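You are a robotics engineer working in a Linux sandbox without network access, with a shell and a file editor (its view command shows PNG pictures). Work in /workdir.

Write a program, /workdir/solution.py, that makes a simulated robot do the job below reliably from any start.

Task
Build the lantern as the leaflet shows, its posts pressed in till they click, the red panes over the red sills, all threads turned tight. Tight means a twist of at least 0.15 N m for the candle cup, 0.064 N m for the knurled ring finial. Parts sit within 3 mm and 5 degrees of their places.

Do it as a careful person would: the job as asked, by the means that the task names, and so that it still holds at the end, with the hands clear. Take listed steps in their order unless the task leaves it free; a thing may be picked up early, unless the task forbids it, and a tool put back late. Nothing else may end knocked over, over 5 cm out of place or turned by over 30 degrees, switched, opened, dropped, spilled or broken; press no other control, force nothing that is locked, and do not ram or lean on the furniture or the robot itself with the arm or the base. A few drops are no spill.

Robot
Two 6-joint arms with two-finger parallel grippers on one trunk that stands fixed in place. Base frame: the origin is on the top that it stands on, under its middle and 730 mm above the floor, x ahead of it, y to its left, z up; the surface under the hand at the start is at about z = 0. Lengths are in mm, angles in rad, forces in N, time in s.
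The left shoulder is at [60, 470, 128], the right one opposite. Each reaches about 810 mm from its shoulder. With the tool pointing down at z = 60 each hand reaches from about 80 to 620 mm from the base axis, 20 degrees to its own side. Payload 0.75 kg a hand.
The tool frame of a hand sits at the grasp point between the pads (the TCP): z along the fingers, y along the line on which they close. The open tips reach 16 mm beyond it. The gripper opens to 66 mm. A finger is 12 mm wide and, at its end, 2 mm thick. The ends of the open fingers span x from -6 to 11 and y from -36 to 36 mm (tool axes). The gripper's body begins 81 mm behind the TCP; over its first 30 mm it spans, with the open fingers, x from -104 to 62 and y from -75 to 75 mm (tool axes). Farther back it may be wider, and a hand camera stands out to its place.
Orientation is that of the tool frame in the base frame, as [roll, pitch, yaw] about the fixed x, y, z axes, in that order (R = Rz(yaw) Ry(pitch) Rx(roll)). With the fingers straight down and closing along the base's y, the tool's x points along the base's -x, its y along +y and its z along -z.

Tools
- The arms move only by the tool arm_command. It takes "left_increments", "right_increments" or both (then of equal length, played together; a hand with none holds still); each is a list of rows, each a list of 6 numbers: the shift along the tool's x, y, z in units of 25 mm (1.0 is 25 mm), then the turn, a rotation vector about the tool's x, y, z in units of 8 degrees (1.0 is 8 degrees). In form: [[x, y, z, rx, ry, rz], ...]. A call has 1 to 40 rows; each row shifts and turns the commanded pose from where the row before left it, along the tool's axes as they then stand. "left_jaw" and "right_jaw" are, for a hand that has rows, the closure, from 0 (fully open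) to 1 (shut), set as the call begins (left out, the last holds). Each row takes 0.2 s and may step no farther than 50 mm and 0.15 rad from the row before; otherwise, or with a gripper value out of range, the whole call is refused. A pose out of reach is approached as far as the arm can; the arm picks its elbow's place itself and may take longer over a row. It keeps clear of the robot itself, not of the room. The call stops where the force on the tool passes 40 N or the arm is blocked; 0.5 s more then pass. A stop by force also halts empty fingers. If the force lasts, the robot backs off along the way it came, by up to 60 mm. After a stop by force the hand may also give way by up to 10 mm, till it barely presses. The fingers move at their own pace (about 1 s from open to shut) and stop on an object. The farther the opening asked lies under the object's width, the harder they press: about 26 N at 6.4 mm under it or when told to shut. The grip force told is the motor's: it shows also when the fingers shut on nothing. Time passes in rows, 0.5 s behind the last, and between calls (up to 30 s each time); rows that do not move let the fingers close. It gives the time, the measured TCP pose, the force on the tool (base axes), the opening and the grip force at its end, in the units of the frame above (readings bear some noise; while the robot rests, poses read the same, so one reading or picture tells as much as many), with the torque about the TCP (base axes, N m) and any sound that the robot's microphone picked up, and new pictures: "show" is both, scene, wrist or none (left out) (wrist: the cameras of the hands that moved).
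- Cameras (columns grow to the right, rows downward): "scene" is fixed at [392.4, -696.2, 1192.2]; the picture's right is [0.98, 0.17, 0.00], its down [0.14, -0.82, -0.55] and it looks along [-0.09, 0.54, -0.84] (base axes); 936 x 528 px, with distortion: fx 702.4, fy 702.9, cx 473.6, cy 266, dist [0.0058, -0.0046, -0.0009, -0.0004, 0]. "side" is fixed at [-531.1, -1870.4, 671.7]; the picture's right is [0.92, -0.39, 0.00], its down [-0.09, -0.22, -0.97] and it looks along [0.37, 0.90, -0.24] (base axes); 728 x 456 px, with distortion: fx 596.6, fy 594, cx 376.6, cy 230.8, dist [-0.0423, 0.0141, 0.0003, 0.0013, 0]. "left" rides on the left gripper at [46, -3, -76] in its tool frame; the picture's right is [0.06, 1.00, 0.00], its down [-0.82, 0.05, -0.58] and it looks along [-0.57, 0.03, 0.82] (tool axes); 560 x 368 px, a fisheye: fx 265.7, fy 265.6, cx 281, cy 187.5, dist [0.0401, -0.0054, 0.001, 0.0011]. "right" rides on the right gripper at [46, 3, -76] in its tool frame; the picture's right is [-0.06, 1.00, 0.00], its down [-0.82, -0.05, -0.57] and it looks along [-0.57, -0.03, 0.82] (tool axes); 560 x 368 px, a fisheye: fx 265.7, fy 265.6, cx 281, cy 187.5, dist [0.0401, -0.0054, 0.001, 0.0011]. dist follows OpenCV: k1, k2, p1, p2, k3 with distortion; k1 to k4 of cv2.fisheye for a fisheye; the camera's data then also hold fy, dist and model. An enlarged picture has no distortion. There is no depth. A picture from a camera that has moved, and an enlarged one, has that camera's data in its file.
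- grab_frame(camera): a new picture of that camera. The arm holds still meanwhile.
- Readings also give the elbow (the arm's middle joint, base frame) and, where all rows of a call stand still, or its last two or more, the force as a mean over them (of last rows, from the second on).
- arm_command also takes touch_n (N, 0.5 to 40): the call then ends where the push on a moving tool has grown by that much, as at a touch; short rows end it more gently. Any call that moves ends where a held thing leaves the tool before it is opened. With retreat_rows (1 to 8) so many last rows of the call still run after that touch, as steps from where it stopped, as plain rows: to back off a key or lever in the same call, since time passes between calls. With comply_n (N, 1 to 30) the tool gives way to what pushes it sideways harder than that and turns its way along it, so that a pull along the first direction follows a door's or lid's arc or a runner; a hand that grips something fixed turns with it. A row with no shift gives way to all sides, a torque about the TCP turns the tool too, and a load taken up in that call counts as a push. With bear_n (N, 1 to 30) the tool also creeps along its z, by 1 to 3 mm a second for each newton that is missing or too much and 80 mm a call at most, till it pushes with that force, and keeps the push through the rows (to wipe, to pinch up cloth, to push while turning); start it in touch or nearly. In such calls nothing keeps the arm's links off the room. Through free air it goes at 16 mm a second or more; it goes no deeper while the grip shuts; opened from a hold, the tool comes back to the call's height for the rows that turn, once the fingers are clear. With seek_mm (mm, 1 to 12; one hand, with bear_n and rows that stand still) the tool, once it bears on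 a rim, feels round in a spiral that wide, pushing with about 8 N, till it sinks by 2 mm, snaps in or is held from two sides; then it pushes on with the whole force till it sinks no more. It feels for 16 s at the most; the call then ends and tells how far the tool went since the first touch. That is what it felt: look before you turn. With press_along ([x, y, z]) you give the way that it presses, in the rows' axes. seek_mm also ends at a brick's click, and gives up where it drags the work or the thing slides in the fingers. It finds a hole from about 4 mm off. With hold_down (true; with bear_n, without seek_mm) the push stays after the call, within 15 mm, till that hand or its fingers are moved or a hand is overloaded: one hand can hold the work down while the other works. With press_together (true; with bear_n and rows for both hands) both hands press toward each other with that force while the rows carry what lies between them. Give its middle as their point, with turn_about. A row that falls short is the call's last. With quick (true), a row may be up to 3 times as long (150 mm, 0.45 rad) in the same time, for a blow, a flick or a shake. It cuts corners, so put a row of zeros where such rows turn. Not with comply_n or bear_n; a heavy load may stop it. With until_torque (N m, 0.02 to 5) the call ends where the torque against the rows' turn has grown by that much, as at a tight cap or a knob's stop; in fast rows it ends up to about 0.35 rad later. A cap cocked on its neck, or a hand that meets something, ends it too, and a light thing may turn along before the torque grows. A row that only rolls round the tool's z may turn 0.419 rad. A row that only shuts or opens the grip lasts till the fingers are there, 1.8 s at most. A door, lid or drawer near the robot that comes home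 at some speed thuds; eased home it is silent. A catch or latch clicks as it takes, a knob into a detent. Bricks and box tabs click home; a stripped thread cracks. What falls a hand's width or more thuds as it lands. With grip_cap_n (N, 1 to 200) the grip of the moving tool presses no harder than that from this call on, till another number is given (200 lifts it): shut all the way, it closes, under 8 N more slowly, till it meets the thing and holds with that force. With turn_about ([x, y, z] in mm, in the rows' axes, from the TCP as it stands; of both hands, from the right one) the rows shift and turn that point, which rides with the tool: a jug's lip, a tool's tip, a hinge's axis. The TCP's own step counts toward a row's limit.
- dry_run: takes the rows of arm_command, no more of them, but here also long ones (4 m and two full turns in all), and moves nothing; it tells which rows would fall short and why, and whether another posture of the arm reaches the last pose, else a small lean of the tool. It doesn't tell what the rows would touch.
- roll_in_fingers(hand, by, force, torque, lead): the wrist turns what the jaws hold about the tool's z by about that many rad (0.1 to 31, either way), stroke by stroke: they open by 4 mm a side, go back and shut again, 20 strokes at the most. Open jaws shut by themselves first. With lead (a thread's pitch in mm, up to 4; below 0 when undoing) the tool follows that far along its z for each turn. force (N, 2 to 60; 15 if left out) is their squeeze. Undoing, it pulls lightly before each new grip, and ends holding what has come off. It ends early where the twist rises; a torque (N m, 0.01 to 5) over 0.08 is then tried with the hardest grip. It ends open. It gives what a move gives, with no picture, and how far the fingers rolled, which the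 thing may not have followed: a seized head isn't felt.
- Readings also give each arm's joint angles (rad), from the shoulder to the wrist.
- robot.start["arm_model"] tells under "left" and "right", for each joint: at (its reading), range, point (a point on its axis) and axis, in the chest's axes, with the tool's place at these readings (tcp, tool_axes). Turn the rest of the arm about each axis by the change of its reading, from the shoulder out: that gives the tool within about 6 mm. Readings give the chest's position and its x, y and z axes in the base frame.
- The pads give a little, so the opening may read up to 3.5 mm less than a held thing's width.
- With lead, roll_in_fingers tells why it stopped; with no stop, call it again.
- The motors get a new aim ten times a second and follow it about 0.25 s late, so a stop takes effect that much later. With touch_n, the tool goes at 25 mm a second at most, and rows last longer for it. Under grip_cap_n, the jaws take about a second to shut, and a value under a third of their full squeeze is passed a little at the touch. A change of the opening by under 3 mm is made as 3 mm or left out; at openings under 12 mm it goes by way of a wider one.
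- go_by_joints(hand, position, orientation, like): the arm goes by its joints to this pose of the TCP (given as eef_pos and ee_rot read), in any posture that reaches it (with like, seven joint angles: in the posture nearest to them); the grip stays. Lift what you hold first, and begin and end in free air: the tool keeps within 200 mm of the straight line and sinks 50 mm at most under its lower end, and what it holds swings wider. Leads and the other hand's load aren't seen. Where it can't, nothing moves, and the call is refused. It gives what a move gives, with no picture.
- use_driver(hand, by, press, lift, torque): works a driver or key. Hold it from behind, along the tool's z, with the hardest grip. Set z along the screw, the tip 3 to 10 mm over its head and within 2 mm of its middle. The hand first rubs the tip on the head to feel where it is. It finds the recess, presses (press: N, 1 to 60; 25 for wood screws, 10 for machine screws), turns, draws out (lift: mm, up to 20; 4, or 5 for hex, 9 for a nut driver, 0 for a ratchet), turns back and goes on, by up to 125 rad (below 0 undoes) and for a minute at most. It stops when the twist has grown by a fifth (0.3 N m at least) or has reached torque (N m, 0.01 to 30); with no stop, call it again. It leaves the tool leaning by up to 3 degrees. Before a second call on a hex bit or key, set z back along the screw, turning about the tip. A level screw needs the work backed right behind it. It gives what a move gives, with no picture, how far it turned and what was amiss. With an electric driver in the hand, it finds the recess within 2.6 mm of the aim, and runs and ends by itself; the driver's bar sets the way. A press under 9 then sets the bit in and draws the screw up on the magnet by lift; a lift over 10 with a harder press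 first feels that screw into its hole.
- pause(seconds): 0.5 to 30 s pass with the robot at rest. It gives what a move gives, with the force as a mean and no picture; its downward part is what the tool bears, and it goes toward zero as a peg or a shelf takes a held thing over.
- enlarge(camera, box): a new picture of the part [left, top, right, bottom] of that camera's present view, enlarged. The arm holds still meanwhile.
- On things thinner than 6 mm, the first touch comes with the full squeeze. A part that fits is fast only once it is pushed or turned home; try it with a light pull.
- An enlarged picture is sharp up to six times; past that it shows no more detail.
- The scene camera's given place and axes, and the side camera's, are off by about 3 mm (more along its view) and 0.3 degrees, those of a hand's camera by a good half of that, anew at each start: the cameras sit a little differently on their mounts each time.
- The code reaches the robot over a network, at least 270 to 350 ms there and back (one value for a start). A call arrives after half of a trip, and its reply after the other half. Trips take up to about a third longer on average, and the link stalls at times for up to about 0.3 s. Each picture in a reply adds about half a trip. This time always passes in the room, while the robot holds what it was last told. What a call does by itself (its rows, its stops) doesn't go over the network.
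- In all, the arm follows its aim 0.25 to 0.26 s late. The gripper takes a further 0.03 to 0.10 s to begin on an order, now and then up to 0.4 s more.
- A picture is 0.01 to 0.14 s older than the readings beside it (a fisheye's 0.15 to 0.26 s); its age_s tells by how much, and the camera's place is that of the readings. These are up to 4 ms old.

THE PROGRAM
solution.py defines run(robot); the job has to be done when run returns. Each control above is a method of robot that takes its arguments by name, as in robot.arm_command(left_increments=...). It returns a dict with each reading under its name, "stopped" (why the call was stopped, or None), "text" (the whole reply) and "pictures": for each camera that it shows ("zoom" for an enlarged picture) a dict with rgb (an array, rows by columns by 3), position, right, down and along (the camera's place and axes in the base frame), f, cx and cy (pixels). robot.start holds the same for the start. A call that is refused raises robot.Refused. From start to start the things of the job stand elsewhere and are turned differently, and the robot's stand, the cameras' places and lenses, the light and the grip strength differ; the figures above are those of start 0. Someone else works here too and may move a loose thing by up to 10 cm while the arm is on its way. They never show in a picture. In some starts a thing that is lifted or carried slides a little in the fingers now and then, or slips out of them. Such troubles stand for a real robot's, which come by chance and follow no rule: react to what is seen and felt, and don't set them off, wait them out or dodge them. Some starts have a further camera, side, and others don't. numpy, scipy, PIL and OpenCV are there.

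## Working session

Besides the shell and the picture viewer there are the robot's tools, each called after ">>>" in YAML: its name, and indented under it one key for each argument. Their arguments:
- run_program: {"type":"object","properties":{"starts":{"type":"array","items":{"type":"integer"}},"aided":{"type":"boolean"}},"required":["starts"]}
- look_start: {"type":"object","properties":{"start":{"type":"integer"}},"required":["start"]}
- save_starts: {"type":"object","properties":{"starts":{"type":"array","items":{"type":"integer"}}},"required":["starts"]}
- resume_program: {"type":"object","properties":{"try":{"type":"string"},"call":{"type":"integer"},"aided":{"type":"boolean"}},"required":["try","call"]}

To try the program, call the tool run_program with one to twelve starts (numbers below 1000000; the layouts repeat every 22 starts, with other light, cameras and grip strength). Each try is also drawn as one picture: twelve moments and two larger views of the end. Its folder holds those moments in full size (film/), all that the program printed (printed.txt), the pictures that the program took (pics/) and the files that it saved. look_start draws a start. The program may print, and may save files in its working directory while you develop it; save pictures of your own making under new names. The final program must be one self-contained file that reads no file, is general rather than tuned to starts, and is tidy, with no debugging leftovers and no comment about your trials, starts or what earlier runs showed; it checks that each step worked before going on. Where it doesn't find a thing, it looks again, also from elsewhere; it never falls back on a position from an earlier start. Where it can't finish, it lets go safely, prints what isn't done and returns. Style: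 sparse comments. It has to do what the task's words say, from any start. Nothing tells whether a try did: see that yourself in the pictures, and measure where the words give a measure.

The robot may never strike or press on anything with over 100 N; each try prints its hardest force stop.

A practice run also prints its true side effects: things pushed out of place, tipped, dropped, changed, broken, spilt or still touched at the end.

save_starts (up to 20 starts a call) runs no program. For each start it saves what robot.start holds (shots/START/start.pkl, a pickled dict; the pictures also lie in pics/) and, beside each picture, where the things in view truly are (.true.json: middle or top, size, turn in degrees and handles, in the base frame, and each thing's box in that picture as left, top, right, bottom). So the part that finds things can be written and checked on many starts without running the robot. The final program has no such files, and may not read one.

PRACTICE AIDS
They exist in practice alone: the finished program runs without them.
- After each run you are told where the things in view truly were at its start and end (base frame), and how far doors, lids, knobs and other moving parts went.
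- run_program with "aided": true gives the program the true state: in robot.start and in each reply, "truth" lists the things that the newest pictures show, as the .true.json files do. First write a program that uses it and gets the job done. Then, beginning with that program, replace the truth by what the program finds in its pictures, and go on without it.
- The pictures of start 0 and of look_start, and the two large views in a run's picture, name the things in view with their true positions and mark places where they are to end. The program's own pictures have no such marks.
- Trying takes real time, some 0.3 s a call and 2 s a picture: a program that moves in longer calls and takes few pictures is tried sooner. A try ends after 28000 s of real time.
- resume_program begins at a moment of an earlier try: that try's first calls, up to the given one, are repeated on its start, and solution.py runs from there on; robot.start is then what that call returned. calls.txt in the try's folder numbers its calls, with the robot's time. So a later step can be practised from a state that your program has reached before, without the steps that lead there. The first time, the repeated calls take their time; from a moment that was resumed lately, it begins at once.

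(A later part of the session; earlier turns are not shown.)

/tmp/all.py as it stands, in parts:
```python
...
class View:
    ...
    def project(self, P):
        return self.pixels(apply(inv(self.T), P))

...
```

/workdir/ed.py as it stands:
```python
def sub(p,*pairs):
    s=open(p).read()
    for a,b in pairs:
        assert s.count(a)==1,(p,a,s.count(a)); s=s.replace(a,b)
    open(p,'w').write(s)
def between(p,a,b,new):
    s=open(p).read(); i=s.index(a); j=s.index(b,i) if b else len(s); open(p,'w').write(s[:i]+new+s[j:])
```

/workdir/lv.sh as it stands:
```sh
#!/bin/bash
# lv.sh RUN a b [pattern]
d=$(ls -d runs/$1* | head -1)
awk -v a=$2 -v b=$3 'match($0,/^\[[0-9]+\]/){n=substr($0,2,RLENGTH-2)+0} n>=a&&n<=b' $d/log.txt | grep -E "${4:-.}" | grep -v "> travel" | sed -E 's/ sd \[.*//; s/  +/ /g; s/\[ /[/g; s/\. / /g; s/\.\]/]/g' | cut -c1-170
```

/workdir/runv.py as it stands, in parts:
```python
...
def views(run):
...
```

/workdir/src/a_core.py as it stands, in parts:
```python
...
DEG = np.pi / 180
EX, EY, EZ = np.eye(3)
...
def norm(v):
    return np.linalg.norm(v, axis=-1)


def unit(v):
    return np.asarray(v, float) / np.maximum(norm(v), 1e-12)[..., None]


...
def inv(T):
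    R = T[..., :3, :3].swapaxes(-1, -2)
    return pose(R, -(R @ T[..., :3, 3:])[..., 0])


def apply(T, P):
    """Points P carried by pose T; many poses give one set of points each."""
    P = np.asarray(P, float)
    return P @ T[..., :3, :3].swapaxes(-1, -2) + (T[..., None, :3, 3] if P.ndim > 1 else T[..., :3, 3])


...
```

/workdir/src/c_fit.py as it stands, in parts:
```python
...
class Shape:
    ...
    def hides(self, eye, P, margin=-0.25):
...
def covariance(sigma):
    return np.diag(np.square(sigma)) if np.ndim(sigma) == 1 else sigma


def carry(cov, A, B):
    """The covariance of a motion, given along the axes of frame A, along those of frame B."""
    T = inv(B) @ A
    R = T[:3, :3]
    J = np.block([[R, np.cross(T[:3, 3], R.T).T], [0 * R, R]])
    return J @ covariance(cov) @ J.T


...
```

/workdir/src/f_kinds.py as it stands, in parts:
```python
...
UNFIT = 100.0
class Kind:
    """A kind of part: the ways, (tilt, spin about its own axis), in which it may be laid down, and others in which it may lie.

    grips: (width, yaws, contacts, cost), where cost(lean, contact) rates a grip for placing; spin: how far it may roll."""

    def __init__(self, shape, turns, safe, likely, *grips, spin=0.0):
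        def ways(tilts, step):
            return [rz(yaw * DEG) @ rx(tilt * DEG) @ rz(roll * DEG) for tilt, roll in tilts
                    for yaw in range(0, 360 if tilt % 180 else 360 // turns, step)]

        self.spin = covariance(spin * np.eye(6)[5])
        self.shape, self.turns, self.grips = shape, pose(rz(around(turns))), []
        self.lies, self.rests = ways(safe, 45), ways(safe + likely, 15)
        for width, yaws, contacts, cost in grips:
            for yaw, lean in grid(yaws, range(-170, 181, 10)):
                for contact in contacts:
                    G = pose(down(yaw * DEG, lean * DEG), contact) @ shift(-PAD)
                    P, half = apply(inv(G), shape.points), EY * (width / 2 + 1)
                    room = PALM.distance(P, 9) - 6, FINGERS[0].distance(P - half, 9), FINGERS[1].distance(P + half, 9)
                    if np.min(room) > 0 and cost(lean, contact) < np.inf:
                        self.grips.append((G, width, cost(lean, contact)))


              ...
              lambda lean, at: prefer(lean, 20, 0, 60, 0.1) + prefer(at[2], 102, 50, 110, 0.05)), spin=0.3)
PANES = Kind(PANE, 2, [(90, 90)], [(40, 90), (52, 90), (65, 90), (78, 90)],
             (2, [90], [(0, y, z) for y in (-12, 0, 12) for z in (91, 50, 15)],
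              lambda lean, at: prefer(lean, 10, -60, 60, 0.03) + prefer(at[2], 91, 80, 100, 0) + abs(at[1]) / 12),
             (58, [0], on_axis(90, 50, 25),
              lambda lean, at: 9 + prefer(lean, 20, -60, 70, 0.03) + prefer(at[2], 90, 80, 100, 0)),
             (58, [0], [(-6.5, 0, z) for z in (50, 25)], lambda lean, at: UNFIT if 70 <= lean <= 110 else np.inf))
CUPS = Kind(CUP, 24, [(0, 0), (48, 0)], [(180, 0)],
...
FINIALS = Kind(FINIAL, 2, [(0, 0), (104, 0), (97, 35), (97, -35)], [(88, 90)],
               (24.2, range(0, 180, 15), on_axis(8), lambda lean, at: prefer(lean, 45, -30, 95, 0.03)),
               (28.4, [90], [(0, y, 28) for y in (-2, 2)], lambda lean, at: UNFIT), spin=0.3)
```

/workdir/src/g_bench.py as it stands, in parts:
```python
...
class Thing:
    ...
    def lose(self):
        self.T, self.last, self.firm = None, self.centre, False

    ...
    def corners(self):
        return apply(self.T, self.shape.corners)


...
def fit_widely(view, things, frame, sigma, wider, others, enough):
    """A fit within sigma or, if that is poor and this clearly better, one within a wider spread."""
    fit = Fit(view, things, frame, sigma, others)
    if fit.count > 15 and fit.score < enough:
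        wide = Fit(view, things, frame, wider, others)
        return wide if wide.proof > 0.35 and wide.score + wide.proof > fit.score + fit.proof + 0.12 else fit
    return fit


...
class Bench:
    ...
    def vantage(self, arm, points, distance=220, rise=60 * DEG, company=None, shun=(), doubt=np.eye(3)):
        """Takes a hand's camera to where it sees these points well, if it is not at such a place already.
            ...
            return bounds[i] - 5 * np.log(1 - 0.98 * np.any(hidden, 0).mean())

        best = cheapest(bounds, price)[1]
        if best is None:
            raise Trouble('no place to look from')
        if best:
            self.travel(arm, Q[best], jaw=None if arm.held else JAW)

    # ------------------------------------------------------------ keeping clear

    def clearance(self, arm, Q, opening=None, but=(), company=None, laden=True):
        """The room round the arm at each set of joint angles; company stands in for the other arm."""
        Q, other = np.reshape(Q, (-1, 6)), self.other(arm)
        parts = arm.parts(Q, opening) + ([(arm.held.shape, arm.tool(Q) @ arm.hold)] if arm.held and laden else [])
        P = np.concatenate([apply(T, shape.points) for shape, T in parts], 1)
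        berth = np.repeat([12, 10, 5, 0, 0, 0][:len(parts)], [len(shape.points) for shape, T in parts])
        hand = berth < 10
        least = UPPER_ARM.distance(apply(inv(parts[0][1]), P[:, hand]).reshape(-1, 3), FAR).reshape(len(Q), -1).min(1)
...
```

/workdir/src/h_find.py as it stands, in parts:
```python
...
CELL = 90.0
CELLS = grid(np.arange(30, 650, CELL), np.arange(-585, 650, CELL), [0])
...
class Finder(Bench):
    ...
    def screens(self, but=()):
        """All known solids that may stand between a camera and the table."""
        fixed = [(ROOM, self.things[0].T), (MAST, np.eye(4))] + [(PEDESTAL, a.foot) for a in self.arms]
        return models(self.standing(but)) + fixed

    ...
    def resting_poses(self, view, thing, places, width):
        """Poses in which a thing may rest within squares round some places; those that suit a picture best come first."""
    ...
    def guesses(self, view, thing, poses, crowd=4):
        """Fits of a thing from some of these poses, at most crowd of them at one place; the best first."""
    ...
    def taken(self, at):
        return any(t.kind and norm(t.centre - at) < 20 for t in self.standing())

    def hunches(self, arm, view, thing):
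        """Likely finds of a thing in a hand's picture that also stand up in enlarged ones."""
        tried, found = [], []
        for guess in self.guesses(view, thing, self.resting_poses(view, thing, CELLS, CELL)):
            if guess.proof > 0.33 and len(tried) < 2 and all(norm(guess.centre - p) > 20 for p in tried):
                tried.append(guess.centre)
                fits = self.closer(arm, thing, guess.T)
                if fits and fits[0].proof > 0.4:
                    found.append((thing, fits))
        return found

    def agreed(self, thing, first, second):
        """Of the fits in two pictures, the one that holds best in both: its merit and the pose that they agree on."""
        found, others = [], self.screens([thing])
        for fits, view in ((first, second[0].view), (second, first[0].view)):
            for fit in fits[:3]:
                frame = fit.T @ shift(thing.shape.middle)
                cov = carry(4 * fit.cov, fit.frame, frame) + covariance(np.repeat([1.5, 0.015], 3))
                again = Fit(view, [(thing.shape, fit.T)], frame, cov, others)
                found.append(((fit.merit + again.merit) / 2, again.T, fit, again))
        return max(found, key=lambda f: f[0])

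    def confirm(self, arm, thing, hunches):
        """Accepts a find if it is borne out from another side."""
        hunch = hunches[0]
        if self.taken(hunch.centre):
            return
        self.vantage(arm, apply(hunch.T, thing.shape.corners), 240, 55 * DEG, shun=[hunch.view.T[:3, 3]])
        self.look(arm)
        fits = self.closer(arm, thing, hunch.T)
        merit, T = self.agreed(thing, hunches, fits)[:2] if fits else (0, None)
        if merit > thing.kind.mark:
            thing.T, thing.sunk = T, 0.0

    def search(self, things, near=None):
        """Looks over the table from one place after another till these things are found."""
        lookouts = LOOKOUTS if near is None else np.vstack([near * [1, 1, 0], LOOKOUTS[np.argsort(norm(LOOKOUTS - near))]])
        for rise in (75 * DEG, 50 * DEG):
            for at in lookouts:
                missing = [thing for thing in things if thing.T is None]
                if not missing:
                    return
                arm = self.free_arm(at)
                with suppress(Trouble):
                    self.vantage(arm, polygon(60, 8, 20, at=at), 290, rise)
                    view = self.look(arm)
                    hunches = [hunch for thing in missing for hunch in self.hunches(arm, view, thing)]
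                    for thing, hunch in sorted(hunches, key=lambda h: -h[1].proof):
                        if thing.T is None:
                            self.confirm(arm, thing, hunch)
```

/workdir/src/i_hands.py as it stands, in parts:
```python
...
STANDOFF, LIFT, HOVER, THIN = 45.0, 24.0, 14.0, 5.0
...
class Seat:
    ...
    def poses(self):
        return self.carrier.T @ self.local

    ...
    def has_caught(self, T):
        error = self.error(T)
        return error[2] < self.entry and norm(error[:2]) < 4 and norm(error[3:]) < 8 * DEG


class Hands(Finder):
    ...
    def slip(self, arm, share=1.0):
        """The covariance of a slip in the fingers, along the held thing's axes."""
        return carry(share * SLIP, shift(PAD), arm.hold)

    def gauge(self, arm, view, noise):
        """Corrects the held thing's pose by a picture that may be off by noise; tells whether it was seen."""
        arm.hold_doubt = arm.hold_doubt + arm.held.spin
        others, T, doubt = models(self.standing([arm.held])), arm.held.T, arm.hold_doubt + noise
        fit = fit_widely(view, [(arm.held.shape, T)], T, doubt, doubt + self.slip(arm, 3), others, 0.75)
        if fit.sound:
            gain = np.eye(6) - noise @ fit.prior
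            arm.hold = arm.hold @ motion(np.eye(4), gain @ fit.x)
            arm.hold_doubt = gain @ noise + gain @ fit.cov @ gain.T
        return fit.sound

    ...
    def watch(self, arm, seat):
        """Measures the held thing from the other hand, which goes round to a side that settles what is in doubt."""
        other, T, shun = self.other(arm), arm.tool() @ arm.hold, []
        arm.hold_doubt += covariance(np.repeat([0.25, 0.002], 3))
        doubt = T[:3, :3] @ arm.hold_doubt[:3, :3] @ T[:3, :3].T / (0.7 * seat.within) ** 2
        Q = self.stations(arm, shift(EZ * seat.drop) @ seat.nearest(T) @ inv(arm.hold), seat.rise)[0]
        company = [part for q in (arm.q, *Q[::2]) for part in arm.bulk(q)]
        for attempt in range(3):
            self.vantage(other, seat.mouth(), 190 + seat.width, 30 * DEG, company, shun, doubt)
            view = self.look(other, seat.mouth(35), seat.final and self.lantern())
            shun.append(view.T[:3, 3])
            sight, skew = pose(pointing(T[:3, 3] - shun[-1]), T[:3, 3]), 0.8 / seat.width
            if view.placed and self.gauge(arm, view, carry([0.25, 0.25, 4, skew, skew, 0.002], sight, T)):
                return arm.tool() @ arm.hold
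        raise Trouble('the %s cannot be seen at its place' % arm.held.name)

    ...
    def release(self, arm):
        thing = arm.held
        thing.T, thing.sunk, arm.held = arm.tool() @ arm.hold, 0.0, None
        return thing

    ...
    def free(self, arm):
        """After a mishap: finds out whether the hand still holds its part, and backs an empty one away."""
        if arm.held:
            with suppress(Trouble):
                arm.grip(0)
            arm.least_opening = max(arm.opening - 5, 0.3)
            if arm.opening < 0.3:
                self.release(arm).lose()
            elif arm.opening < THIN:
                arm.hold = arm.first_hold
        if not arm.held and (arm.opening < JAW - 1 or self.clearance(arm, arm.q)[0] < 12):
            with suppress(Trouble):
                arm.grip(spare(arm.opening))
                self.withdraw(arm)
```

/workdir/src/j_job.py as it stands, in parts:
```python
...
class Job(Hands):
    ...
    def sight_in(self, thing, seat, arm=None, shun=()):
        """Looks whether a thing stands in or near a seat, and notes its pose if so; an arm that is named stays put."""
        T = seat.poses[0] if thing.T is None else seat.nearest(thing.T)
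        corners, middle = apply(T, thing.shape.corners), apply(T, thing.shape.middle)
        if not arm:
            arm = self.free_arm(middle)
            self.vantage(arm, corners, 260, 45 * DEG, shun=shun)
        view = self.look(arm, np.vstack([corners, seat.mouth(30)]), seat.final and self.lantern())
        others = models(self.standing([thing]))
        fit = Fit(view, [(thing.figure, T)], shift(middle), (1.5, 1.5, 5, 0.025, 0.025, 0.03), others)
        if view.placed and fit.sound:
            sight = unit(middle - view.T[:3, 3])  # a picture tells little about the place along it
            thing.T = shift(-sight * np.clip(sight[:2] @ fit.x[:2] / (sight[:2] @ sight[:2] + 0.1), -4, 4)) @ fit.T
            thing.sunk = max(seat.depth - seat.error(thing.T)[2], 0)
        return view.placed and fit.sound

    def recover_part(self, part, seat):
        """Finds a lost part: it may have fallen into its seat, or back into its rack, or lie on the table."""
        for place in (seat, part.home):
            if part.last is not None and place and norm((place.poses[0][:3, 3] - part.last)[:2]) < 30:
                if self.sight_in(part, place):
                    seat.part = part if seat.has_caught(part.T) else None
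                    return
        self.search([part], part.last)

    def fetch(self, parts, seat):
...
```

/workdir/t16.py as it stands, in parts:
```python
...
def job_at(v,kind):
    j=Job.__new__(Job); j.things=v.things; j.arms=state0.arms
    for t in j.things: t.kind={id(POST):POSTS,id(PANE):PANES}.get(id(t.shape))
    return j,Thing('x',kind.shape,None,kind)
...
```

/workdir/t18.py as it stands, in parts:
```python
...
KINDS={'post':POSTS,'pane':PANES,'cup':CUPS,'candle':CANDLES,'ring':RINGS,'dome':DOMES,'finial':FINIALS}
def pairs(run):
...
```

```bash
cd /workdir && cat t16.py; echo ----; cat o1.txt o2.txt | grep -v "^\(cup\|dome\)" | cut -c1-120 | sort | head -150; ls runs | tr '\n' ' '
```

```text
from runv import *
import re,ast
def cases(s):
    run='025_start%d'%s; L=open(rundir(run)+'/log.txt').read().split('\n'); out=[]
    for i,l in enumerate(L):
        if ' DROP ' in l: d=l
        if ' TRUTH ' in l:
            n=int(l[1:l.index(']')]); end=next((int(m[1:m.index(']')]) for m in L[i:] if '=take' in m),9999)
            out.append((n,end,'post' in d))
    return out
def job_at(v,kind):
    j=Job.__new__(Job); j.things=v.things; j.arms=state0.arms
    for t in j.things: t.kind={id(POST):POSTS,id(PANE):PANES}.get(id(t.shape))
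    return j,Thing('x',kind.shape,None,kind)
state0=Job(Fake(start_of(0)))
if __name__=='__main__':
  for s in map(int,sys.argv[1:]):
    run='025_start%d'%s; V=views(run); E={e['n']:e for e in load(run)}
    for n,end,post in cases(s):
        tr=[t for t in E[n]['r']['truth'] if ('post' if post else 'pane') in t['name']]
        vs=[v for m,v in V.items() if n+2<m<end and not v.zoom][:3]
        if not vs: continue
        tr=[t for t in tr if all(norm(k.centre-t['centre'])>12 for k in vs[0].things)]
        print(s,n,[(np.round(t['centre']).tolist(),t.get('tilt')) for t in tr])
        for v in vs:
            j,th=job_at(v,POSTS if post else PANES); t0=time.time(); g=j.guesses(v,th)
            print('    ',v.n,' '.join('%s%.2f/%.2f'%('*'*any(norm(apply(f.T,th.shape.middle)-t['centre'])<15 for t in tr),f.proof,f.score) for f in g[:6]),'%.0fs'%(time.time()-t0),flush=True)
----
020_start52 ring nofits
020_start63 finial nofits
020_start69 candle nofits
020_start69 finial nofits
020_start73 finial nofits
025_start9 post nofits
candle F 020/61 27/34 m 0.36 (0.51 0.31) 0.48/0.57 0.19/0.22 [189 255  16]
candle F 020/64 22/31 m 0.34 (0.53 0.42) 0.51/0.57 0.13/0.18 [207 435  27]
candle F 020/67 28/32 m 0.31 (0.52 0.17) 0.47/0.58 0.09/0.15 [196 214  20]
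candle F 020/67 41/44 m 0.32 (0.49 0.27) 0.43/0.59 0.10/0.28 [ 185 -231   16]
candle F 020/73 36/40 m 0.29 (0.45 0.23) 0.42/0.52 0.06/0.29 [ 177 -169   18]
candle T 020/52 35/38 m 0.65 (0.78 0.54) 0.74/0.86 0.41/0.73 [-3  2  0] tilt 90/90
candle T 020/55 38/41 m 0.78 (0.79 0.75) 0.74/0.87 0.71/0.86 [2 5 1] tilt 90/90
candle T 020/58 32/35 m 0.73 (0.81 0.67) 0.77/0.88 0.58/0.80 [ 4  0 -1] tilt 1/0
candle T 020/59 34/41 m 0.61 (0.64 0.57) 0.58/0.77 0.48/0.78 [0 7 1] tilt 90/90
candle T 020/60 38/41 m 0.66 (0.68 0.66) 0.55/0.73 0.67/0.78 [-7 -3  1] tilt 1/0
candle T 020/61 37/40 m 0.67 (0.84 0.64) 0.76/0.96 0.40/0.74 [ 4 -3 -1] tilt 90/90
candle T 020/63 32/37 m 0.77 (0.80 0.74) 0.69/0.84 0.77/0.87 [ 2 -3  1] tilt 0/0
candle T 020/64 44/47 m 0.72 (0.72 0.72) 0.67/0.82 0.67/0.82 [-5  2  1] tilt 0/0
candle T 020/67 47/50 m 0.61 (0.62 0.72) 0.66/0.83 0.39/0.75 [-10  -8   1] tilt 90/90
candle T 020/69 46/51 m 0.78 (0.84 0.72) 0.81/0.89 0.66/0.85 [3 3 0] tilt 0/0
candle T 020/72 45/48 m 0.62 (0.60 0.71) 0.44/0.74 0.66/0.82 [-1 -1  0] tilt 90/90
candle T 020/73 46/50 m 0.79 (0.82 0.76) 0.79/0.90 0.71/0.88 [2 0 1] tilt 0/0
finial ? 020/52 29/32 m 0.62 (0.53 0.72) 0.50/0.58 0.68/0.79 [246   7  23]
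finial ? 020/55 32/35 m 0.66 (0.67 0.63) 0.65/0.71 0.61/0.72 [138 -56  15]
finial ? 020/58 38/41 m 0.75 (0.74 0.77) 0.75/0.82 0.71/0.79 [ 279 -132   24]
finial ? 020/59 35/38 m 0.70 (0.70 0.71) 0.68/0.77 0.66/0.75 [244  -1  23]
finial ? 020/60 26/33 m 0.69 (0.70 0.67) 0.67/0.76 0.66/0.70 [184 181  21]
finial ? 020/61 28/31 m 0.68 (0.59 0.75) 0.71/0.84 0.55/0.73 [281 -81  21]
finial ? 020/64 36/39 m 0.73 (0.73 0.72) 0.70/0.77 0.71/0.77 [215 165  22]
finial ? 020/67 35/38 m 0.64 (0.55 0.71) 0.65/0.84 0.52/0.66 [227 -48  22]
finial ? 020/72 12/22 m 0.34 (0.48 0.33) 0.43/0.57 0.18/0.25 [392 440  21]
finial ? 020/72 36/39 m 0.69 (0.64 0.75) 0.73/0.79 0.59/0.70 [209 117  21]
pane   F 025/4 636/640 m 0.36 (0.60 0.31) 0.55/0.70 0.09/0.13 [ 418 -351   40]
pane   F 025/4 643/647 m 0.42 (0.62 0.59) 0.36/0.51 0.37/0.56 [ 214 -330   19]
pane   F 025/4 703/706 m 0.44 (0.56 0.46) 0.43/0.78 0.30/0.37 [560 146  22]
pane   F 025/4 709/712 m 0.42 (0.69 0.26) 0.62/0.83 0.12/0.20 [ 528 -153   27]
pane   F 025/4 716/719 m 0.55 (0.68 0.52) 0.47/0.63 0.54/0.66 [ 235 -129   32]
pane   F 025/5 479/482 m 0.52 (0.59 0.65) 0.52/0.68 0.42/0.56 [574 163  21]
pane   F 025/5 485/489 m 0.41 (0.70 0.39) 0.66/0.77 0.09/0.18 [ 460 -337   31]
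pane   F 025/5 486/492 m 0.31 (0.42 0.27) 0.38/0.46 0.21/0.23 [ 497 -516   10]
pane   F 025/5 499/502 m 0.48 (0.51 0.58) 0.42/0.58 0.41/0.61 [ 240 -307   14]
pane   F 025/5 515/519 m 0.68 (0.63 0.75) 0.71/0.81 0.55/0.75 [ 237 -304   15]
pane   F 025/5 533/537 m 0.53 (0.63 0.75) 0.55/0.75 0.36/0.61 [ 237 -305   16]
pane   F 025/5 551/558 m 0.53 (0.67 0.60) 0.41/0.55 0.53/0.73 [ 241 -308   15]
pane   F 025/5 552/555 m 0.54 (0.61 0.77) 0.59/0.73 0.38/0.56 [ 261 -330   11]
pane   T 025/5 389/393 m 0.85 (0.89 0.81) 0.77/0.89 0.83/0.99 [ 1 -3 -1] tilt 70/110
pane   T 025/5 595/599 m 0.91 (0.88 0.92) 0.85/0.96 0.90/0.99 [ 0 -4 -1] tilt 89/90
post   F 025/1 149/152 m 0.29 (0.40 0.33) 0.38/0.44 0.16/0.20 [ 259 -380   26]
post   F 025/1 306/309 m 0.35 (0.46 0.34) 0.43/0.47 0.18/0.40 [346  82  16]
post   F 025/1 455/459 m 0.33 (0.47 0.34) 0.43/0.54 0.16/0.25 [551 171  14]
post   F 025/10 205/208 m 0.32 (0.41 0.30) 0.39/0.42 0.22/0.28 [194 254  14]
post   F 025/10 307/311 m 0.31 (0.43 0.26) 0.42/0.45 0.14/0.27 [194 255  21]
post   F 025/10 317/320 m 0.40 (0.52 0.33) 0.50/0.55 0.20/0.43 [523 183  19]
post   F 025/10 339/342 m 0.27 (0.44 0.23) 0.42/0.46 0.09/0.14 [ 220 -272   29]
post   F 025/6 119/123 m 0.38 (0.44 0.38) 0.43/0.48 0.27/0.40 [292  21  17]
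post   F 025/6 157/161 m 0.36 (0.45 0.35) 0.45/0.47 0.26/0.30 [199 172  17]
post   F 025/6 223/227 m 0.32 (0.48 0.29) 0.46/0.51 0.14/0.21 [431 448  16]
post   F 025/6 236/239 m 0.31 (0.40 0.36) 0.30/0.49 0.20/0.39 [206 194  34]
post   F 025/6 275/278 m 0.41 (0.48 0.39) 0.48/0.50 0.31/0.36 [200 177  17]
post   F 025/6 281/284 m 0.37 (0.55 0.26) 0.39/0.87 0.19/0.20 [376   1  32]
post   F 025/6 298/301 m 0.30 (0.44 0.27) 0.42/0.48 0.16/0.18 [ 260 -386   25]
post   F 025/6 383/387 m 0.35 (0.51 0.33) 0.50/0.52 0.15/0.26 [180 298  19]
post   F 025/6 397/401 m 0.37 (0.47 0.30) 0.46/0.48 0.23/0.36 [199 171  10]
post   F 025/6 473/477 m 0.29 (0.44 0.28) 0.42/0.48 0.14/0.14 [208 368  29]
post   F 025/6 494/498 m 0.33 (0.44 0.30) 0.42/0.45 0.18/0.35 [202 161  21]
post   F 025/6 512/515 m 0.30 (0.39 0.21) 0.37/0.43 0.14/0.33 [334 -48  18]
post   F 025/6 674/677 m 0.38 (0.44 0.36) 0.43/0.46 0.31/0.34 [199 177  14]
post   F 025/6 681/684 m 0.33 (0.43 0.24) 0.41/0.49 0.14/0.43 [502 393  21]
post   F 025/6 765/768 m 0.35 (0.45 0.25) 0.41/0.46 0.27/0.30 [200 170  16]
post   F 025/6 799/802 m 0.33 (0.45 0.27) 0.34/0.52 0.23/0.32 [439 448   9]
post   F 025/6 846/849 m 0.33 (0.43 0.36) 0.34/0.45 0.27/0.35 [199 176  15]
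post   F 025/7 118/122 m 0.36 (0.45 0.32) 0.44/0.47 0.23/0.36 [398 456  32]
post   F 025/7 142/146 m 0.30 (0.38 0.27) 0.34/0.45 0.14/0.38 [213 234  29]
post   F 025/7 202/205 m 0.38 (0.49 0.33) 0.46/0.54 0.21/0.37 [339 112  13]
post   F 025/7 213/216 m 0.33 (0.51 0.29) 0.45/0.62 0.10/0.25 [567 199  -1]
post   F 025/7 219/223 m 0.31 (0.42 0.35) 0.39/0.48 0.18/0.28 [213 236  18]
post   F 025/8 220/223 m 0.41 (0.49 0.43) 0.48/0.50 0.32/0.35 [181 398  13]
post   F 025/8 226/229 m 0.35 (0.41 0.40) 0.38/0.45 0.25/0.40 [190 402  20]
post   F 025/8 258/261 m 0.30 (0.41 0.36) 0.40/0.44 0.16/0.27 [ 348 -258   39]
post   F 025/8 268/273 m 0.33 (0.45 0.34) 0.43/0.50 0.20/0.24 [430  81  29]
post   F 025/8 277/280 m 0.36 (0.43 0.33) 0.41/0.46 0.28/0.30 [180 402  17]
post   F 025/8 362/365 m 0.34 (0.34 0.29) 0.33/0.36 0.31/0.38 [334 -86  31]
post   F 025/8 381/385 m 0.29 (0.38 0.36) 0.34/0.40 0.22/0.23 [ 351 -247   32]
post   F 025/8 394/397 m 0.36 (0.42 0.35) 0.42/0.44 0.28/0.31 [179 402  10]
post   F 025/8 410/413 m 0.42 (0.57 0.35) 0.52/0.65 0.26/0.28 [389 139  71]
post   F 025/8 418/421 m 0.32 (0.37 0.42) 0.26/0.75 0.19/0.23 [405  43  22]
post   F 025/8 444/451 m 0.38 (0.40 0.37) 0.39/0.42 0.32/0.41 [183 399   4]
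post   F 025/8 445/448 m 0.41 (0.53 0.37) 0.51/0.58 0.19/0.45 [535 245  13]
post   F 025/9 185/188 m 0.33 (0.47 0.26) 0.44/0.52 0.15/0.26 [343  -1  19]
post   F 025/9 314/320 m 0.27 (0.41 0.19) 0.38/0.47 0.11/0.18 [362 -76  79]
post   F 025/9 315/318 m 0.30 (0.43 0.23) 0.35/0.45 0.19/0.27 [347   1  17]
post   F 025/9 323/326 m 0.37 (0.60 0.29) 0.43/0.93 0.12/0.21 [ 223 -298   22]
post   F 025/9 435/438 m 0.29 (0.42 0.18) 0.35/0.54 0.12/0.29 [357 -80  76]
post   F 025/9 466/469 m 0.32 (0.35 0.36) 0.33/0.36 0.25/0.37 [479 256  29]
post   F 025/9 530/537 m 0.27 (0.36 0.28) 0.27/0.31 0.24/0.28 [ 281 -334   19]
post   F 025/9 531/534 m 0.33 (0.44 0.21) 0.41/0.49 0.19/0.28 [339   1  21]
post   F 025/9 563/567 m 0.39 (0.64 0.20) 0.62/0.69 0.09/0.21 [546 195   9]
post   F 025/9 622/625 m 0.30 (0.45 0.28) 0.43/0.48 0.15/0.17 [ 287 -344   25]
post   T 025/0 102/105 m 0.82 (0.77 0.81) 0.79/0.84 0.80/0.88 [-1  2 -1] tilt 76/76
post   T 025/0 229/233 m 0.70 (0.74 0.71) 0.71/0.78 0.55/0.91 [-2 -2 -1] tilt 89/91
post   T 025/1 159/163 m 0.85 (0.86 0.84) 0.83/0.92 0.84/0.86 [-6  2  0] tilt 0/0
post   T 025/10 109/113 m 0.82 (0.75 0.84) 0.84/0.86 0.79/0.82 [2 2 0] tilt 0/0
post   T 025/2 226/229 m 0.82 (0.72 0.86) 0.85/0.87 0.75/0.85 [-1  1  0] tilt 0/0
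post   T 025/2 92/96 m 0.65 (0.63 0.70) 0.65/0.79 0.55/0.72 [2 1 0] tilt 96/97
post   T 025/3 249/253 m 0.78 (0.76 0.81) 0.71/0.88 0.77/0.86 [ 4 -1 -2] tilt 90/91
post   T 025/4 182/185 m 0.73 (0.61 0.77) 0.68/0.92 0.62/0.87 [ 2 -7 -1] tilt 91/91
post   T 025/4 259/262 m 0.80 (0.82 0.73) 0.78/0.90 0.70/0.93 [ -1 -11   0] tilt 96/96
post   T 025/4 286/288 m 0.79 (0.77 0.70) 0.72/0.87 0.77/0.91 [-1 -8  0] tilt 90/91
post   T 025/4 91/95 m 0.91 (0.91 0.91) 0.90/0.92 0.90/0.93 [ 2 -8  1] tilt 0/0
post   T 025/5 111/115 m 0.77 (0.63 0.83) 0.82/0.85 0.66/0.81 [ 2 -4 -1] tilt 0/0
post   T 025/5 222/225 m 0.60 (0.51 0.61) 0.46/0.79 0.55/0.79 [ 3 -3  1] tilt 96/97
post   T 025/5 298/301 m 0.86 (0.86 0.86) 0.85/0.87 0.85/0.88 [ 2 -4  0] tilt 0/0
post   T 025/7 291/294 m 0.79 (0.74 0.82) 0.67/0.89 0.79/0.91 [-3 -2  0] tilt 98/99
post   T 025/7 513/516 m 0.62 (0.69 0.64) 0.54/0.83 0.53/0.79 [-2 -1 -2] tilt 91/91
post   T 025/8 119/123 m 0.83 (0.83 0.84) 0.82/0.85 0.81/0.88 [2 2 0] tilt 0/0
post   T 025/8 494/497 m 0.58 (0.60 0.54) 0.32/0.72 0.66/0.82 [-4  0 -2] tilt 83/104
post   T 025/8 523/526 m 0.75 (0.75 0.74) 0.70/0.84 0.73/0.78 [2 2 1] tilt 90/91
post   T 025/8 582/586 m 0.73 (0.74 0.72) 0.66/0.90 0.67/0.82 [1 3 1] tilt 90/91
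post   T 025/9 154/158 m 0.69 (0.63 0.15) 0.42/0.70 0.86/0.90 [-3  1  1] tilt 0/0
ring   T 020/55 7/16 m 0.92 (0.90 0.94) 0.92/0.97 0.90/0.93 [-1  7  1] tilt 0/0
ring   T 020/58 8/16 m 0.89 (0.88 0.92) 0.90/0.95 0.84/0.92 [7 0 0] tilt 0/0
ring   T 020/59 7/18 m 0.91 (0.92 0.90) 0.89/0.99 0.88/0.92 [1 6 0] tilt 0/0
ring   T 020/60 7/17 m 0.91 (0.90 0.91) 0.89/0.94 0.89/0.93 [-10  -3   0] tilt 0/0
ring   T 020/61 7/14 m 0.89 (0.91 0.87) 0.86/0.99 0.86/0.91 [ 5 -3  0] tilt 0/0
ring   T 020/63 8/14 m 0.85 (0.83 0.86) 0.85/0.89 0.81/0.87 [ 0 -4  0] tilt 0/0
ring   T 020/64 7/16 m 0.91 (0.90 0.93) 0.92/0.95 0.88/0.92 [-4  3  0] tilt 0/0
ring   T 020/67 7/15 m 0.91 (0.89 0.92) 0.90/0.95 0.89/0.95 [ -6 -11   0] tilt 0/0
ring   T 020/69 8/18 m 0.92 (0.92 0.93) 0.91/0.95 0.90/0.93 [2 4 1] tilt 0/0
ring   T 020/72 7/19 m 0.88 (0.87 0.89) 0.88/0.92 0.85/0.91 [1 1 0] tilt 0/0
ring   T 020/73 7/16 m 0.90 (0.91 0.90) 0.90/0.94 0.89/0.93 [ 3 -1  0] tilt 0/0
003_start15 004_start14 005_start14 006_start11 006_start15 006_start19 006_start21 006_start7 006_start9 007_start11 007_start19 008_start19 009_start19 010_start19 011_start11 011_start19 012_start0 012_start1 012_start16 012_start2 012_start3 012_start6 012_start7 012_start8 013_start0 013_start1 013_start11 013_start14 013_start16 013_start2 013_start3 013_start6 013_start7 013_start9 014_start10 015_start10 016_start10 016_start12 016_start21 017_start22 017_start23 017_start24 017_start25 017_start26 017_start27 017_start28 017_start29 017_start30 017_start31 017_start32 017_start33 018_start34 018_start35 018_start36 018_start37 018_start38 018_start39 018_start40 018_start45 018_start46 018_start47 018_start50 018_start51 019_start0 019_start1 020_start52 020_start55 020_start58 020_start59 020_start60 020_start61 020_start63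 020_start64 020_start67 020_start69 020_start72 020_start73 021_start60 022_start58 023_start58 024_start58 025_start0 025_start1 025_start10 025_start11 025_start2 025_start3 025_start4 025_start5 025_start6 025_start7 025_start8 025_start9 
```

```bash
cd /workdir && export OMP_NUM_THREADS=1 OPENBLAS_NUM_THREADS=1; for s in 63 69 73 52; do echo == $s; ./lv.sh 020_start$s 0 60 "confirm|FOUND|guesses (finial|candle|crown)" | grep -v "guesses [a-z ]*$" | cut -c1-140 | grep -E "confirm|FOUND" ; done
cat > t19.py <<'E'
from t18 import *
for run in sys.argv[1:]:
    for name,va,vb,at,tr in pairs(run):
        j,th=job_at(vb,KINDS[name])
        P=[j.resting_poses(v,th,[at],30) for v in (va,vb)]
        if not all(P) or j.taken(at): print(run,name,va.n,vb.n,at,[len(p) for p in P],j.taken(at),[(t['centre']) for t in tr])
E
python t19.py 020_start63 020_start69 020_start73 020_start52
```

```text
== 63
[11] > confirm left crown ring 
[14] > confirm left dome 
[22] > confirm left candle cup 
[34] > confirm right candle 
[37] > confirm right finial 
[43] FOUND dome (array([494., 426., 60]), 1)
[43] FOUND crown ring (array([451., 226., 15]), 0)
[43] FOUND candle (array([204., -380., 22]), 1)
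[43] FOUND candle cup (array([327., 460., 26]), 0)
[43] FOUND finial (array([164., -14., 11]), 104)
== 69
[15] > confirm left crown ring 
[18] > confirm left candle cup 
[21] > confirm left dome 
[24] > confirm left candle 
[33] > confirm left candle 
[37] > confirm left candle 
[48] > confirm right candle 
[51] > confirm right finial 
[57] FOUND dome (array([547., 390., 59]), 10)
[57] FOUND crown ring (array([481., 151., 15]), 0)
[57] FOUND candle (array([198., -437., 23]), 1)
[57] FOUND candle cup (array([210., 468., 16]), 0)
[57] FOUND finial (array([180., -91., 12]), 105)
== 73
[13] > confirm left crown ring 
[16] > confirm left dome 
[25] > confirm left candle cup 
[27] > confirm left finial 
[36] > confirm left candle 
[47] > confirm right candle 
[56] FOUND dome (array([507., 454., 58]), 1)
[56] FOUND crown ring (array([466., 226., 15]), 0)
[56] FOUND candle (array([207., -374., 24]), 0)
[56] FOUND candle cup (array([223., 461., 19]), 46)
[56] FOUND finial (array([185., 89., 9]), 103)
== 52
[13] > confirm left crown ring 
[16] > confirm left dome 
[22] > confirm left candle cup 
[29] > confirm left finial 
[35] > confirm left candle 
[60] FOUND dome (array([522., 460., 55]), 7)
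[60] FOUND crown ring (array([435., 261., 15]), 0)
[60] FOUND candle (array([186., -282., 18]), 93)
[60] FOUND candle cup (array([205., 509., 16]), 1)
[60] FOUND finial (array([181., -0., 10]), 104)
020_start63 finial 33 40 [165. -14.  10.] [0, 80] False []
020_start69 candle 30 36 [216. 467.  27.] [26, 0] False [[195.0, -441.0, 23.0]]
020_start69 finial 47 54 [183. -90.  10.] [0, 80] False []
020_start73 finial 24 30 [184.  92.  11.] [0, 80] False []
020_start52 ring 6 16 [436. 261.  14.] [0, 4] False [[439.0, 259.0, 15.0]]
```

```bash
cd /workdir && export OMP_NUM_THREADS=1 OPENBLAS_NUM_THREADS=1; cat > t19.py <<'E'
from t18 import *
for run,n,m,at in (('020_start63',33,40,[165,-14,15]),('020_start69',47,54,[183,-90,15]),('020_start73',24,30,[184,92,15]),('020_start52',6,16,[436,261,25])):
    V=views(run); v=V[n]; j,th=job_at(V[m],FINIALS); P=np.array([at],float); eye=v.T[:3,3]
    print(run,v.size,v.project(P),unit(P-eye)@v.T[:3,2],norm(P-eye),[t.name for t in j.things][14:],[k for k,(s,T) in enumerate(j.screens()+[(s,v.T@U) for s,U,_ in v.blockers]) if s.hides(apply(inv(T),eye),apply(inv(T),P),0)[0]],len(j.screens()))
E
python t19.py; cat runv.py
```

```text
020_start63 [560 560] [[2006.14  -76.45]] [0.88] [317.59] ['dome', 'crown ring', 'candle', 'candle cup'] [] 22
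020_start69 [560 560] [[1832.79  105.62]] [0.95] [294.12] ['dome', 'crown ring', 'candle', 'candle cup'] [] 22
020_start73 [560 560] [[ 233.65 -552.59]] [0.49] [449.77] ['dome', 'crown ring', 'candle cup'] [] 21
020_start52 [560 560] [[-358.66  -44.36]] [0.78] [317.15] [] [] 18
from dev import *
def views(run):
    L={e['n']:e for e in load(run)}; V,F=pickle.load(open(rundir(run)+'/fits.pkl','rb')); out={}
    for n,T,bl,th in V:
        v=View(pic(L[n])); v.T=T; v.blockers=[(eval(s),U,m) for s,U,m in bl]; v.n=n; v.zoom=L[n]['name']=='enlarge'; v.cam=L[n]['kw']['camera']
        v.things=[]
        for name,s,U,firm,placed in th:
            t=Thing(name,eval(s),U,None,firm); t.placed=placed; v.things.append(t)
        v.fits=[(eval(s),U,sc) for m,_,s,U,sc in F if m==n]; out[n]=v
    return out
def show(run,ns=None,cols=3,w=560,plain=False,out='v/a.png',kit=True):
    V=views(run); ims=[]; ns=[n for n in (ns or V) if n in V]
    for n in ns:
        v=V[n]; k=w/v.size[0]
        if plain: im=v.rgb[...,::-1].copy()
        else:
            fs=[(s,U) for s,U,_ in v.fits]; known=[(t.shape,t.T) for t in v.things if not any(t.shape is s and norm(t.T[:3,3]-U[:3,3])<30 for s,U in fs)]
            im=draw(v,known if kit else [],fs,k,step=7,col=(0,255,0))
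            for s,U in fs:
                P,D,_=outline(v,s,U,known,4)
                for p in (v.project(P)+.5)*k-.5: cv2.circle(im,(int(p[0]*16),int(p[1]*16)),10,(255,0,255),-1,cv2.LINE_AA,4)
        ims.append(im)
    mont(out,ims,cols,w,labels=ns)
if __name__=='__main__':
    a=sys.argv; show(a[1],eval(a[2]) if len(a)>2 else None,**(eval('dict(%s)'%a[3]) if len(a)>3 else {}))
```

```bash
cd /workdir && export OMP_NUM_THREADS=1 OPENBLAS_NUM_THREADS=1; python - <<'E'
from ed import *
sub('src/f_kinds.py',
('''spin: how far it may roll."""

    def __init__(self, shape, turns, safe, likely, *grips, spin=0.0):''',
'''
    spin: how far it may roll; mark: the merit that a find has to reach."""

    def __init__(self, shape, turns, safe, likely, *grips, spin=0.0, mark=0.5):'''),
('rates a grip for placing; \n','rates a grip for placing;\n'),
('self.spin = covariance(spin * np.eye(6)[5])','self.spin, self.mark = covariance(spin * np.eye(6)[5]), mark'),
('[(40, 90), (52, 90), (65, 90), (78, 90)],','[(0, 0), (20, 0), (40, 90), (52, 90), (65, 68), (65, 90), (65, 112), (78, 90), (90, 68)],'),
('''lambda lean, at: UNFIT if 70 <= lean <= 110 else np.inf))''','''lambda lean, at: UNFIT if 70 <= lean <= 110 else np.inf), mark=0.72)'''))
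sub('src/h_find.py',('-h[1].proof','-h[1][0].merit'))
sub('t16.py',('g=j.guesses(v,th)','g=j.guesses(v,th,j.resting_poses(v,th,CELLS,CELL))'),("        if not vs: continue\n","        if not vs or post: continue\n"))
E
sed -n 1,50p src/f_kinds.py | grep -n "PANES" ; python -c "
from dev import *
print(len(PANES.rests)); print([ (np.round(R@EX,1)) for R in PANES.rests[::24]])"
(python t16.py 0 1 2 3 4 > o1.txt 2>&1 &  python t16.py 5 6 7 8 9 10 11 > o2.txt 2>&1; wait); cat o1.txt o2.txt
```

```text
43:PANES = Kind(PANE, 2, [(90, 90)], [(0, 0), (20, 0), (40, 90), (52, 90), (65, 68), (65, 90), (65, 112), (78, 90), (90, 68)],
228
[array([0., 0., 1.]), array([1., 0., 0.]), array([-1.,  0.,  0.]), array([-0. , -0.8,  0.6]), array([-0. , -0.6,  0.8]), array([-0.4, -0.4,  0.8]), array([-0. , -0.4,  0.9]), array([ 0.4, -0.4,  0.8]), array([-0. , -0.2,  1. ]), array([-0.4, -0. ,  0.9])]
4 388 [([247.0, -160.0, 67.0], 22)]
     392 0.47/0.70 0.38/0.65 0.33/0.63 0.29/0.60 0.26/0.64 0.23/0.58 13s
     394 0.52/0.84 0.39/0.81 0.31/0.81 0.14/0.78 0.21/0.57 0.25/0.47 15s
     398 0.43/0.71 0.41/0.67 0.26/0.94 0.27/0.49 0.21/0.58 0.14/0.62 11s
4 623 [([383.0, -7.0, 85.0], 0), ([279.0, -236.0, 60.0], 53), ([324.0, 1.0, 85.0], 0)]
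     627 0.54/0.75 0.47/0.82 0.43/0.76 0.35/0.74 0.17/0.96 0.28/0.68 9s
     631 *0.64/0.85 0.54/0.76 *0.48/0.80 0.43/0.76 0.31/0.89 0.41/0.66 14s
     635 0.51/0.77 0.53/0.69 0.48/0.69 0.46/0.68 0.45/0.68 0.46/0.60 10s
4 693 [([383.0, -7.0, 85.0], 0), ([337.0, 102.0, 85.0], 0), ([266.0, -124.0, 31.0], 90), ([267.0, -235.0, 31.0], 90), ([324.0, 1.0, 85.0], 0)]
     697 0.40/0.73 0.34/0.77 0.28/0.79 0.28/0.61 0.25/0.56 0.09/0.76 7s
     701 0.45/0.65 0.42/0.69 0.31/0.67 0.33/0.62 0.35/0.56 0.31/0.57 13s
     705 0.49/0.88 0.50/0.63 0.32/0.88 0.41/0.66 0.39/0.60 0.25/0.73 8s
post   T 025/11 378/381 m 0.75 (0.70 0.73) 0.66/0.86 0.73/0.86 [-1  1 -2] tilt 90/91
post   T 025/11 401/404 m 0.74 (0.65 0.68) 0.62/0.81 0.75/0.88 [-2  0 -2] tilt 93/93
5 380 [([249.0, -178.0, 25.0], 110)]
     384 0.19/0.79 0.23/0.56 0.17/0.60 0.18/0.46 0.19/0.42 0.00/0.71 9s
     386 0.40/0.73 0.33/0.65 0.28/0.68 0.14/0.80 0.18/0.72 0.20/0.67 11s
     388 *0.71/1.00 *0.71/1.00 *0.49/0.85 *0.46/0.85 0.51/0.74 0.49/0.77 14s
5 469 [([293.0, -170.0, 40.0], 80)]
     473 0.49/0.88 0.49/0.73 *0.46/0.78 0.24/0.63 0.23/0.65 0.23/0.62 8s
     475 *0.57/0.79 0.54/0.81 0.49/0.75 0.49/0.71 0.47/0.65 0.44/0.63 13s
     478 0.47/0.82 0.44/0.88 0.40/0.76 0.31/0.84 0.26/0.87 0.28/0.73 11s
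5 581 [([335.0, -59.0, 11.0], 90), ([293.0, -170.0, 40.0], 80)]
     585 0.43/0.72 0.33/0.65 0.33/0.59 0.22/0.76 0.18/0.67 0.00/0.92 10s
     587 0.18/0.68 0.00/0.96 0.02/0.90 0.01/0.91 0.06/0.75 0.14/0.54 11s
     589 *0.66/0.99 *0.67/0.97 *0.64/1.00 *0.57/0.90 0.53/0.75 0.45/0.62 13s
```

```bash
cd /workdir && export OMP_NUM_THREADS=1 OPENBLAS_NUM_THREADS=1; pkill -f t18.py; python - <<'E'
from ed import *
sub('src/h_find.py',
('if guess.proof > 0.33 and len','if guess.proof > thing.kind.mark - 0.17 and len'),
('if fits and fits[0].proof > 0.4:','if fits and fits[0].merit > thing.kind.mark - 0.05:'),
('found.append(((fit.merit + again.merit) / 2, again.T, fit, again))','found.append(((fit.merit + again.merit) / 2, again.T))'),
('self.agreed(thing, hunches, fits)[:2] if','self.agreed(thing, hunches, fits) if'),
('self.vantage(arm, apply(hunch.T, thing.shape.corners), 240, 55 * DEG, shun=[hunch.view.T[:3, 3]])','self.face(arm, apply(hunch.T, thing.shape.corners), 240, 55 * DEG, [hunch.view.T[:3, 3]])'))
sub('src/g_bench.py',
('if fit.count > 15 and fit.score < enough:','if fit.count > 15 and (fit.score < enough or fit.proof < 0.2):'),
('''    # ------------------------------------------------------------ keeping clear
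''','''    def face(self, arm, corners, distance, rise, shun=()):
        """Takes a hand's camera to where it sees a thing's broad side."""
        self.vantage(arm, corners, distance, rise, shun=shun, doubt=np.cov(corners.T) / 400 + np.eye(3) / 2)

    # ------------------------------------------------------------ keeping clear
'''))
sub('src/i_hands.py',
('''            arm.least_opening = max(arm.opening - 5, 0.3)
            if arm.opening < 0.3:
                self.release(arm).lose()
            elif arm.opening < THIN:
                arm.hold = arm.first_hold
''','''            if arm.opening < max(arm.least_opening / 2, 0.3):
                self.release(arm).lose()
            elif arm.opening < THIN:
                arm.hold = arm.first_hold
            arm.least_opening = max(arm.opening - 5, 0.3)
'''),
('def gauge(self, arm, view, noise):','def gauge(self, arm, view, noise, slips=3):'),
('doubt + self.slip(arm, 3), others','doubt + self.slip(arm, slips), others'),
('carry([0.25, 0.25, 4, skew, skew, 0.002], sight, T)):','carry([0.25, 0.25, 4, skew, skew, 0.002], sight, T), 3 + attempt):'))
sub('src/j_job.py',
('self.vantage(arm, corners, 260, 45 * DEG, shun=shun)','self.face(arm, corners, 260, 45 * DEG, shun)'),
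('''        for place in (seat, part.home):
            if part.last is not None and place and norm((place.poses[0][:3, 3] - part.last)[:2]) < 30:
                if self.sight_in(part, place):
                    seat.part = part if seat.has_caught(part.T) else None
                    return
''','''        for place in (seat, part.home):
            if part.last is not None and place and norm((place.poses[0][:3, 3] - part.last)[:2]) < 30:
                if place.depth and self.sight_in(part, place) and (place is seat or place.has_caught(part.T)):
                    seat.part = part if seat.has_caught(part.T) else None
                    return
                part.T = None
'''))
E
./lv.sh 025_start4 380 420 | head -70
```

```text
[380] look left 0.96/0.82 corr [0 0.3 0.2 0 0.1 0 ]
[380] fit PANE score 0.82/0.24 n 87 x [-0.4 -0.3 0.1 0.1 0.3 -0.2]
[381] settle calls 0 left [-1.3 1.3 -0.3 0.5 0.2 -0.3]
[382] =grip left (0,) 1.0
[384] look left 0.93/0.86 corr [-0.1 -0.4 0.6 0.3 -0.1 -0.1]
[384] =take red pane left lean 40 w 1.0 hold [-1.8 -0 1 -0 -0.5 -0 ]
[385] DROP red pane 0 [249 -155 107]
[386] =grip left (11.0,) 10.8
[388] TRUTH [('red glass pane', [247.0, -160.0, 67.0], 22), ('brass flower panel', [240.0, -236.0, 60.0], 3), ('red glass pane', [324.0, -154.0, 60.0], 3), ('brass flower
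[388] ! trouble in mount the red pane slipped
[388] > free left
[390] =grip left (18.0,) 17.8
[390] > withdraw left
[391] > free right
[391] > track left
[392] fit BOARD score 0.93/0.85 n 199 x [-0.7 0.8 -0.5 -0.2 0.1 0 ]
[392] look left 0.93/0.85 corr [0.6 -0.8 0.4 0.2 -0.1 -0 ]
[392] > vantage left 
[394] fit BOARD score 0.80/0.75 n 363 x [-1 0 -0.7 -0.1 -0.3 -0.1]
[394] look left 0.80/0.75 corr [1 -0 0.7 0.1 0.3 0.1]
[394] =track [-0 0 0 0 0 0]
[394] > mount 
[394] > recover_part red pane 
[394] > sight_in red pane 
[394] > vantage right 
[396] look right zoom 0.82/0.77 corr [2.1 1.6 -0.8 -0.1 0.3 0.3]
[396] fit PANE score 0.61/0.32 n 180 x [-0.6 -0.4 -7.2 0.9 1.9 -1.6]
[396] =sight_in red pane True [-2.1 0.8 -7.7 0.9 1.9 -1.6]
[396] > take red pane left 
[396] > approach red pane left 
[398] look left 0.94/0.83 corr [0.2 -0.2 1.1 0.1 0 0.1]
[398] fit PANE score 0.71/0.03 n 74 x [-0.1 1.9 0.1 -0.4 -2.2 -0.5]
[400] look left 0.93/0.78 corr [-0.3 0 0.4 0 0.1 -0 ]
[400] fit PANE score 0.80/0.00 n 82 x [0.1 0.5 -0 -0 0.1 -0.2]
[401] settle calls 0 left [0.2 1.2 -1.1 0.3 -0.4 0.1]
[402] =grip left (0,) 1.0
[404] look left 0.92/0.83 corr [0.5 0.1 0.4 0.2 -0.1 -0 ]
[404] =take red pane left lean 40 w 1.0 hold [-1.2 0 0 0 -0.2 -0 ]
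[404] > insert left 
[404] > bring left 
[405] > line_up left 
[406] look left 0.75/0.67 corr [0.2 -0.3 -0 0.1 -0 -0.4]
[406] > vantage right 
[408] look right zoom 0.87/0.75 corr [-1 1.7 0.4 -0.1 0 -0.6]
[408] fit PANE score 0.38/0.31 n 179 x [1.9 5.1 1.4 1.1 -0.4 -0.6]
[408] fit PANE score 0.38/0.34 n 222 x [0.2 2 2.5 2.9 -0.9 0.1]
[408] > vantage right 
[409] look right zoom 0.86/0.74 corr [-0.2 -0.1 0.3 -0 0 -0 ]
[409] fit PANE score 0.42/0.36 n 174 x [2.9 5.2 2.3 1.8 0.2 -0.8]
[409] fit PANE score 0.37/0.32 n 229 x [7.1 5.1 -3.6 8.9 -1.8 0.3]
[409] > vantage right 
[410] look right zoom 0.86/0.78 corr [0 -0 -0 0 -0 0]
[410] fit PANE score 0.39/0.33 n 176 x [1.7 5.1 2 0.8 -0.5 -0 ]
[410] fit PANE score 0.36/0.32 n 225 x [2.5 4.9 0.1 8.7 -0.7 0.2]
[410] ! trouble in line_up the red pane cannot be seen at its place
[410] ! trouble in insert the red pane cannot be seen at its place
[410] ! trouble in mount the red pane cannot be seen at its place
[410] > free left
[411] =grip left (0,) 1.0
[411] > free right
[411] > track right
[412] fit BOARD score 0.84/0.71 n 233 x [-0.2 0 0.7 -0.3 -0.2 -0.7]
[412] look right 0.84/0.71 corr [0.2 -0 -0.7 0.3 0.2 0.7]
[412] =track [-0 0 0 0 0 0]
[412] > mount 
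[412] > insert left 
[412] > line_up left 
[413] look left 0.73/0.64 corr [0.2 -0.2 -0.1 -0 -0 -0.2]
[413] > vantage right 
[414] look right zoom 0.87/0.77 corr [-0.1 0.1 0.7 -0.3 -0.2 -0.7]
```

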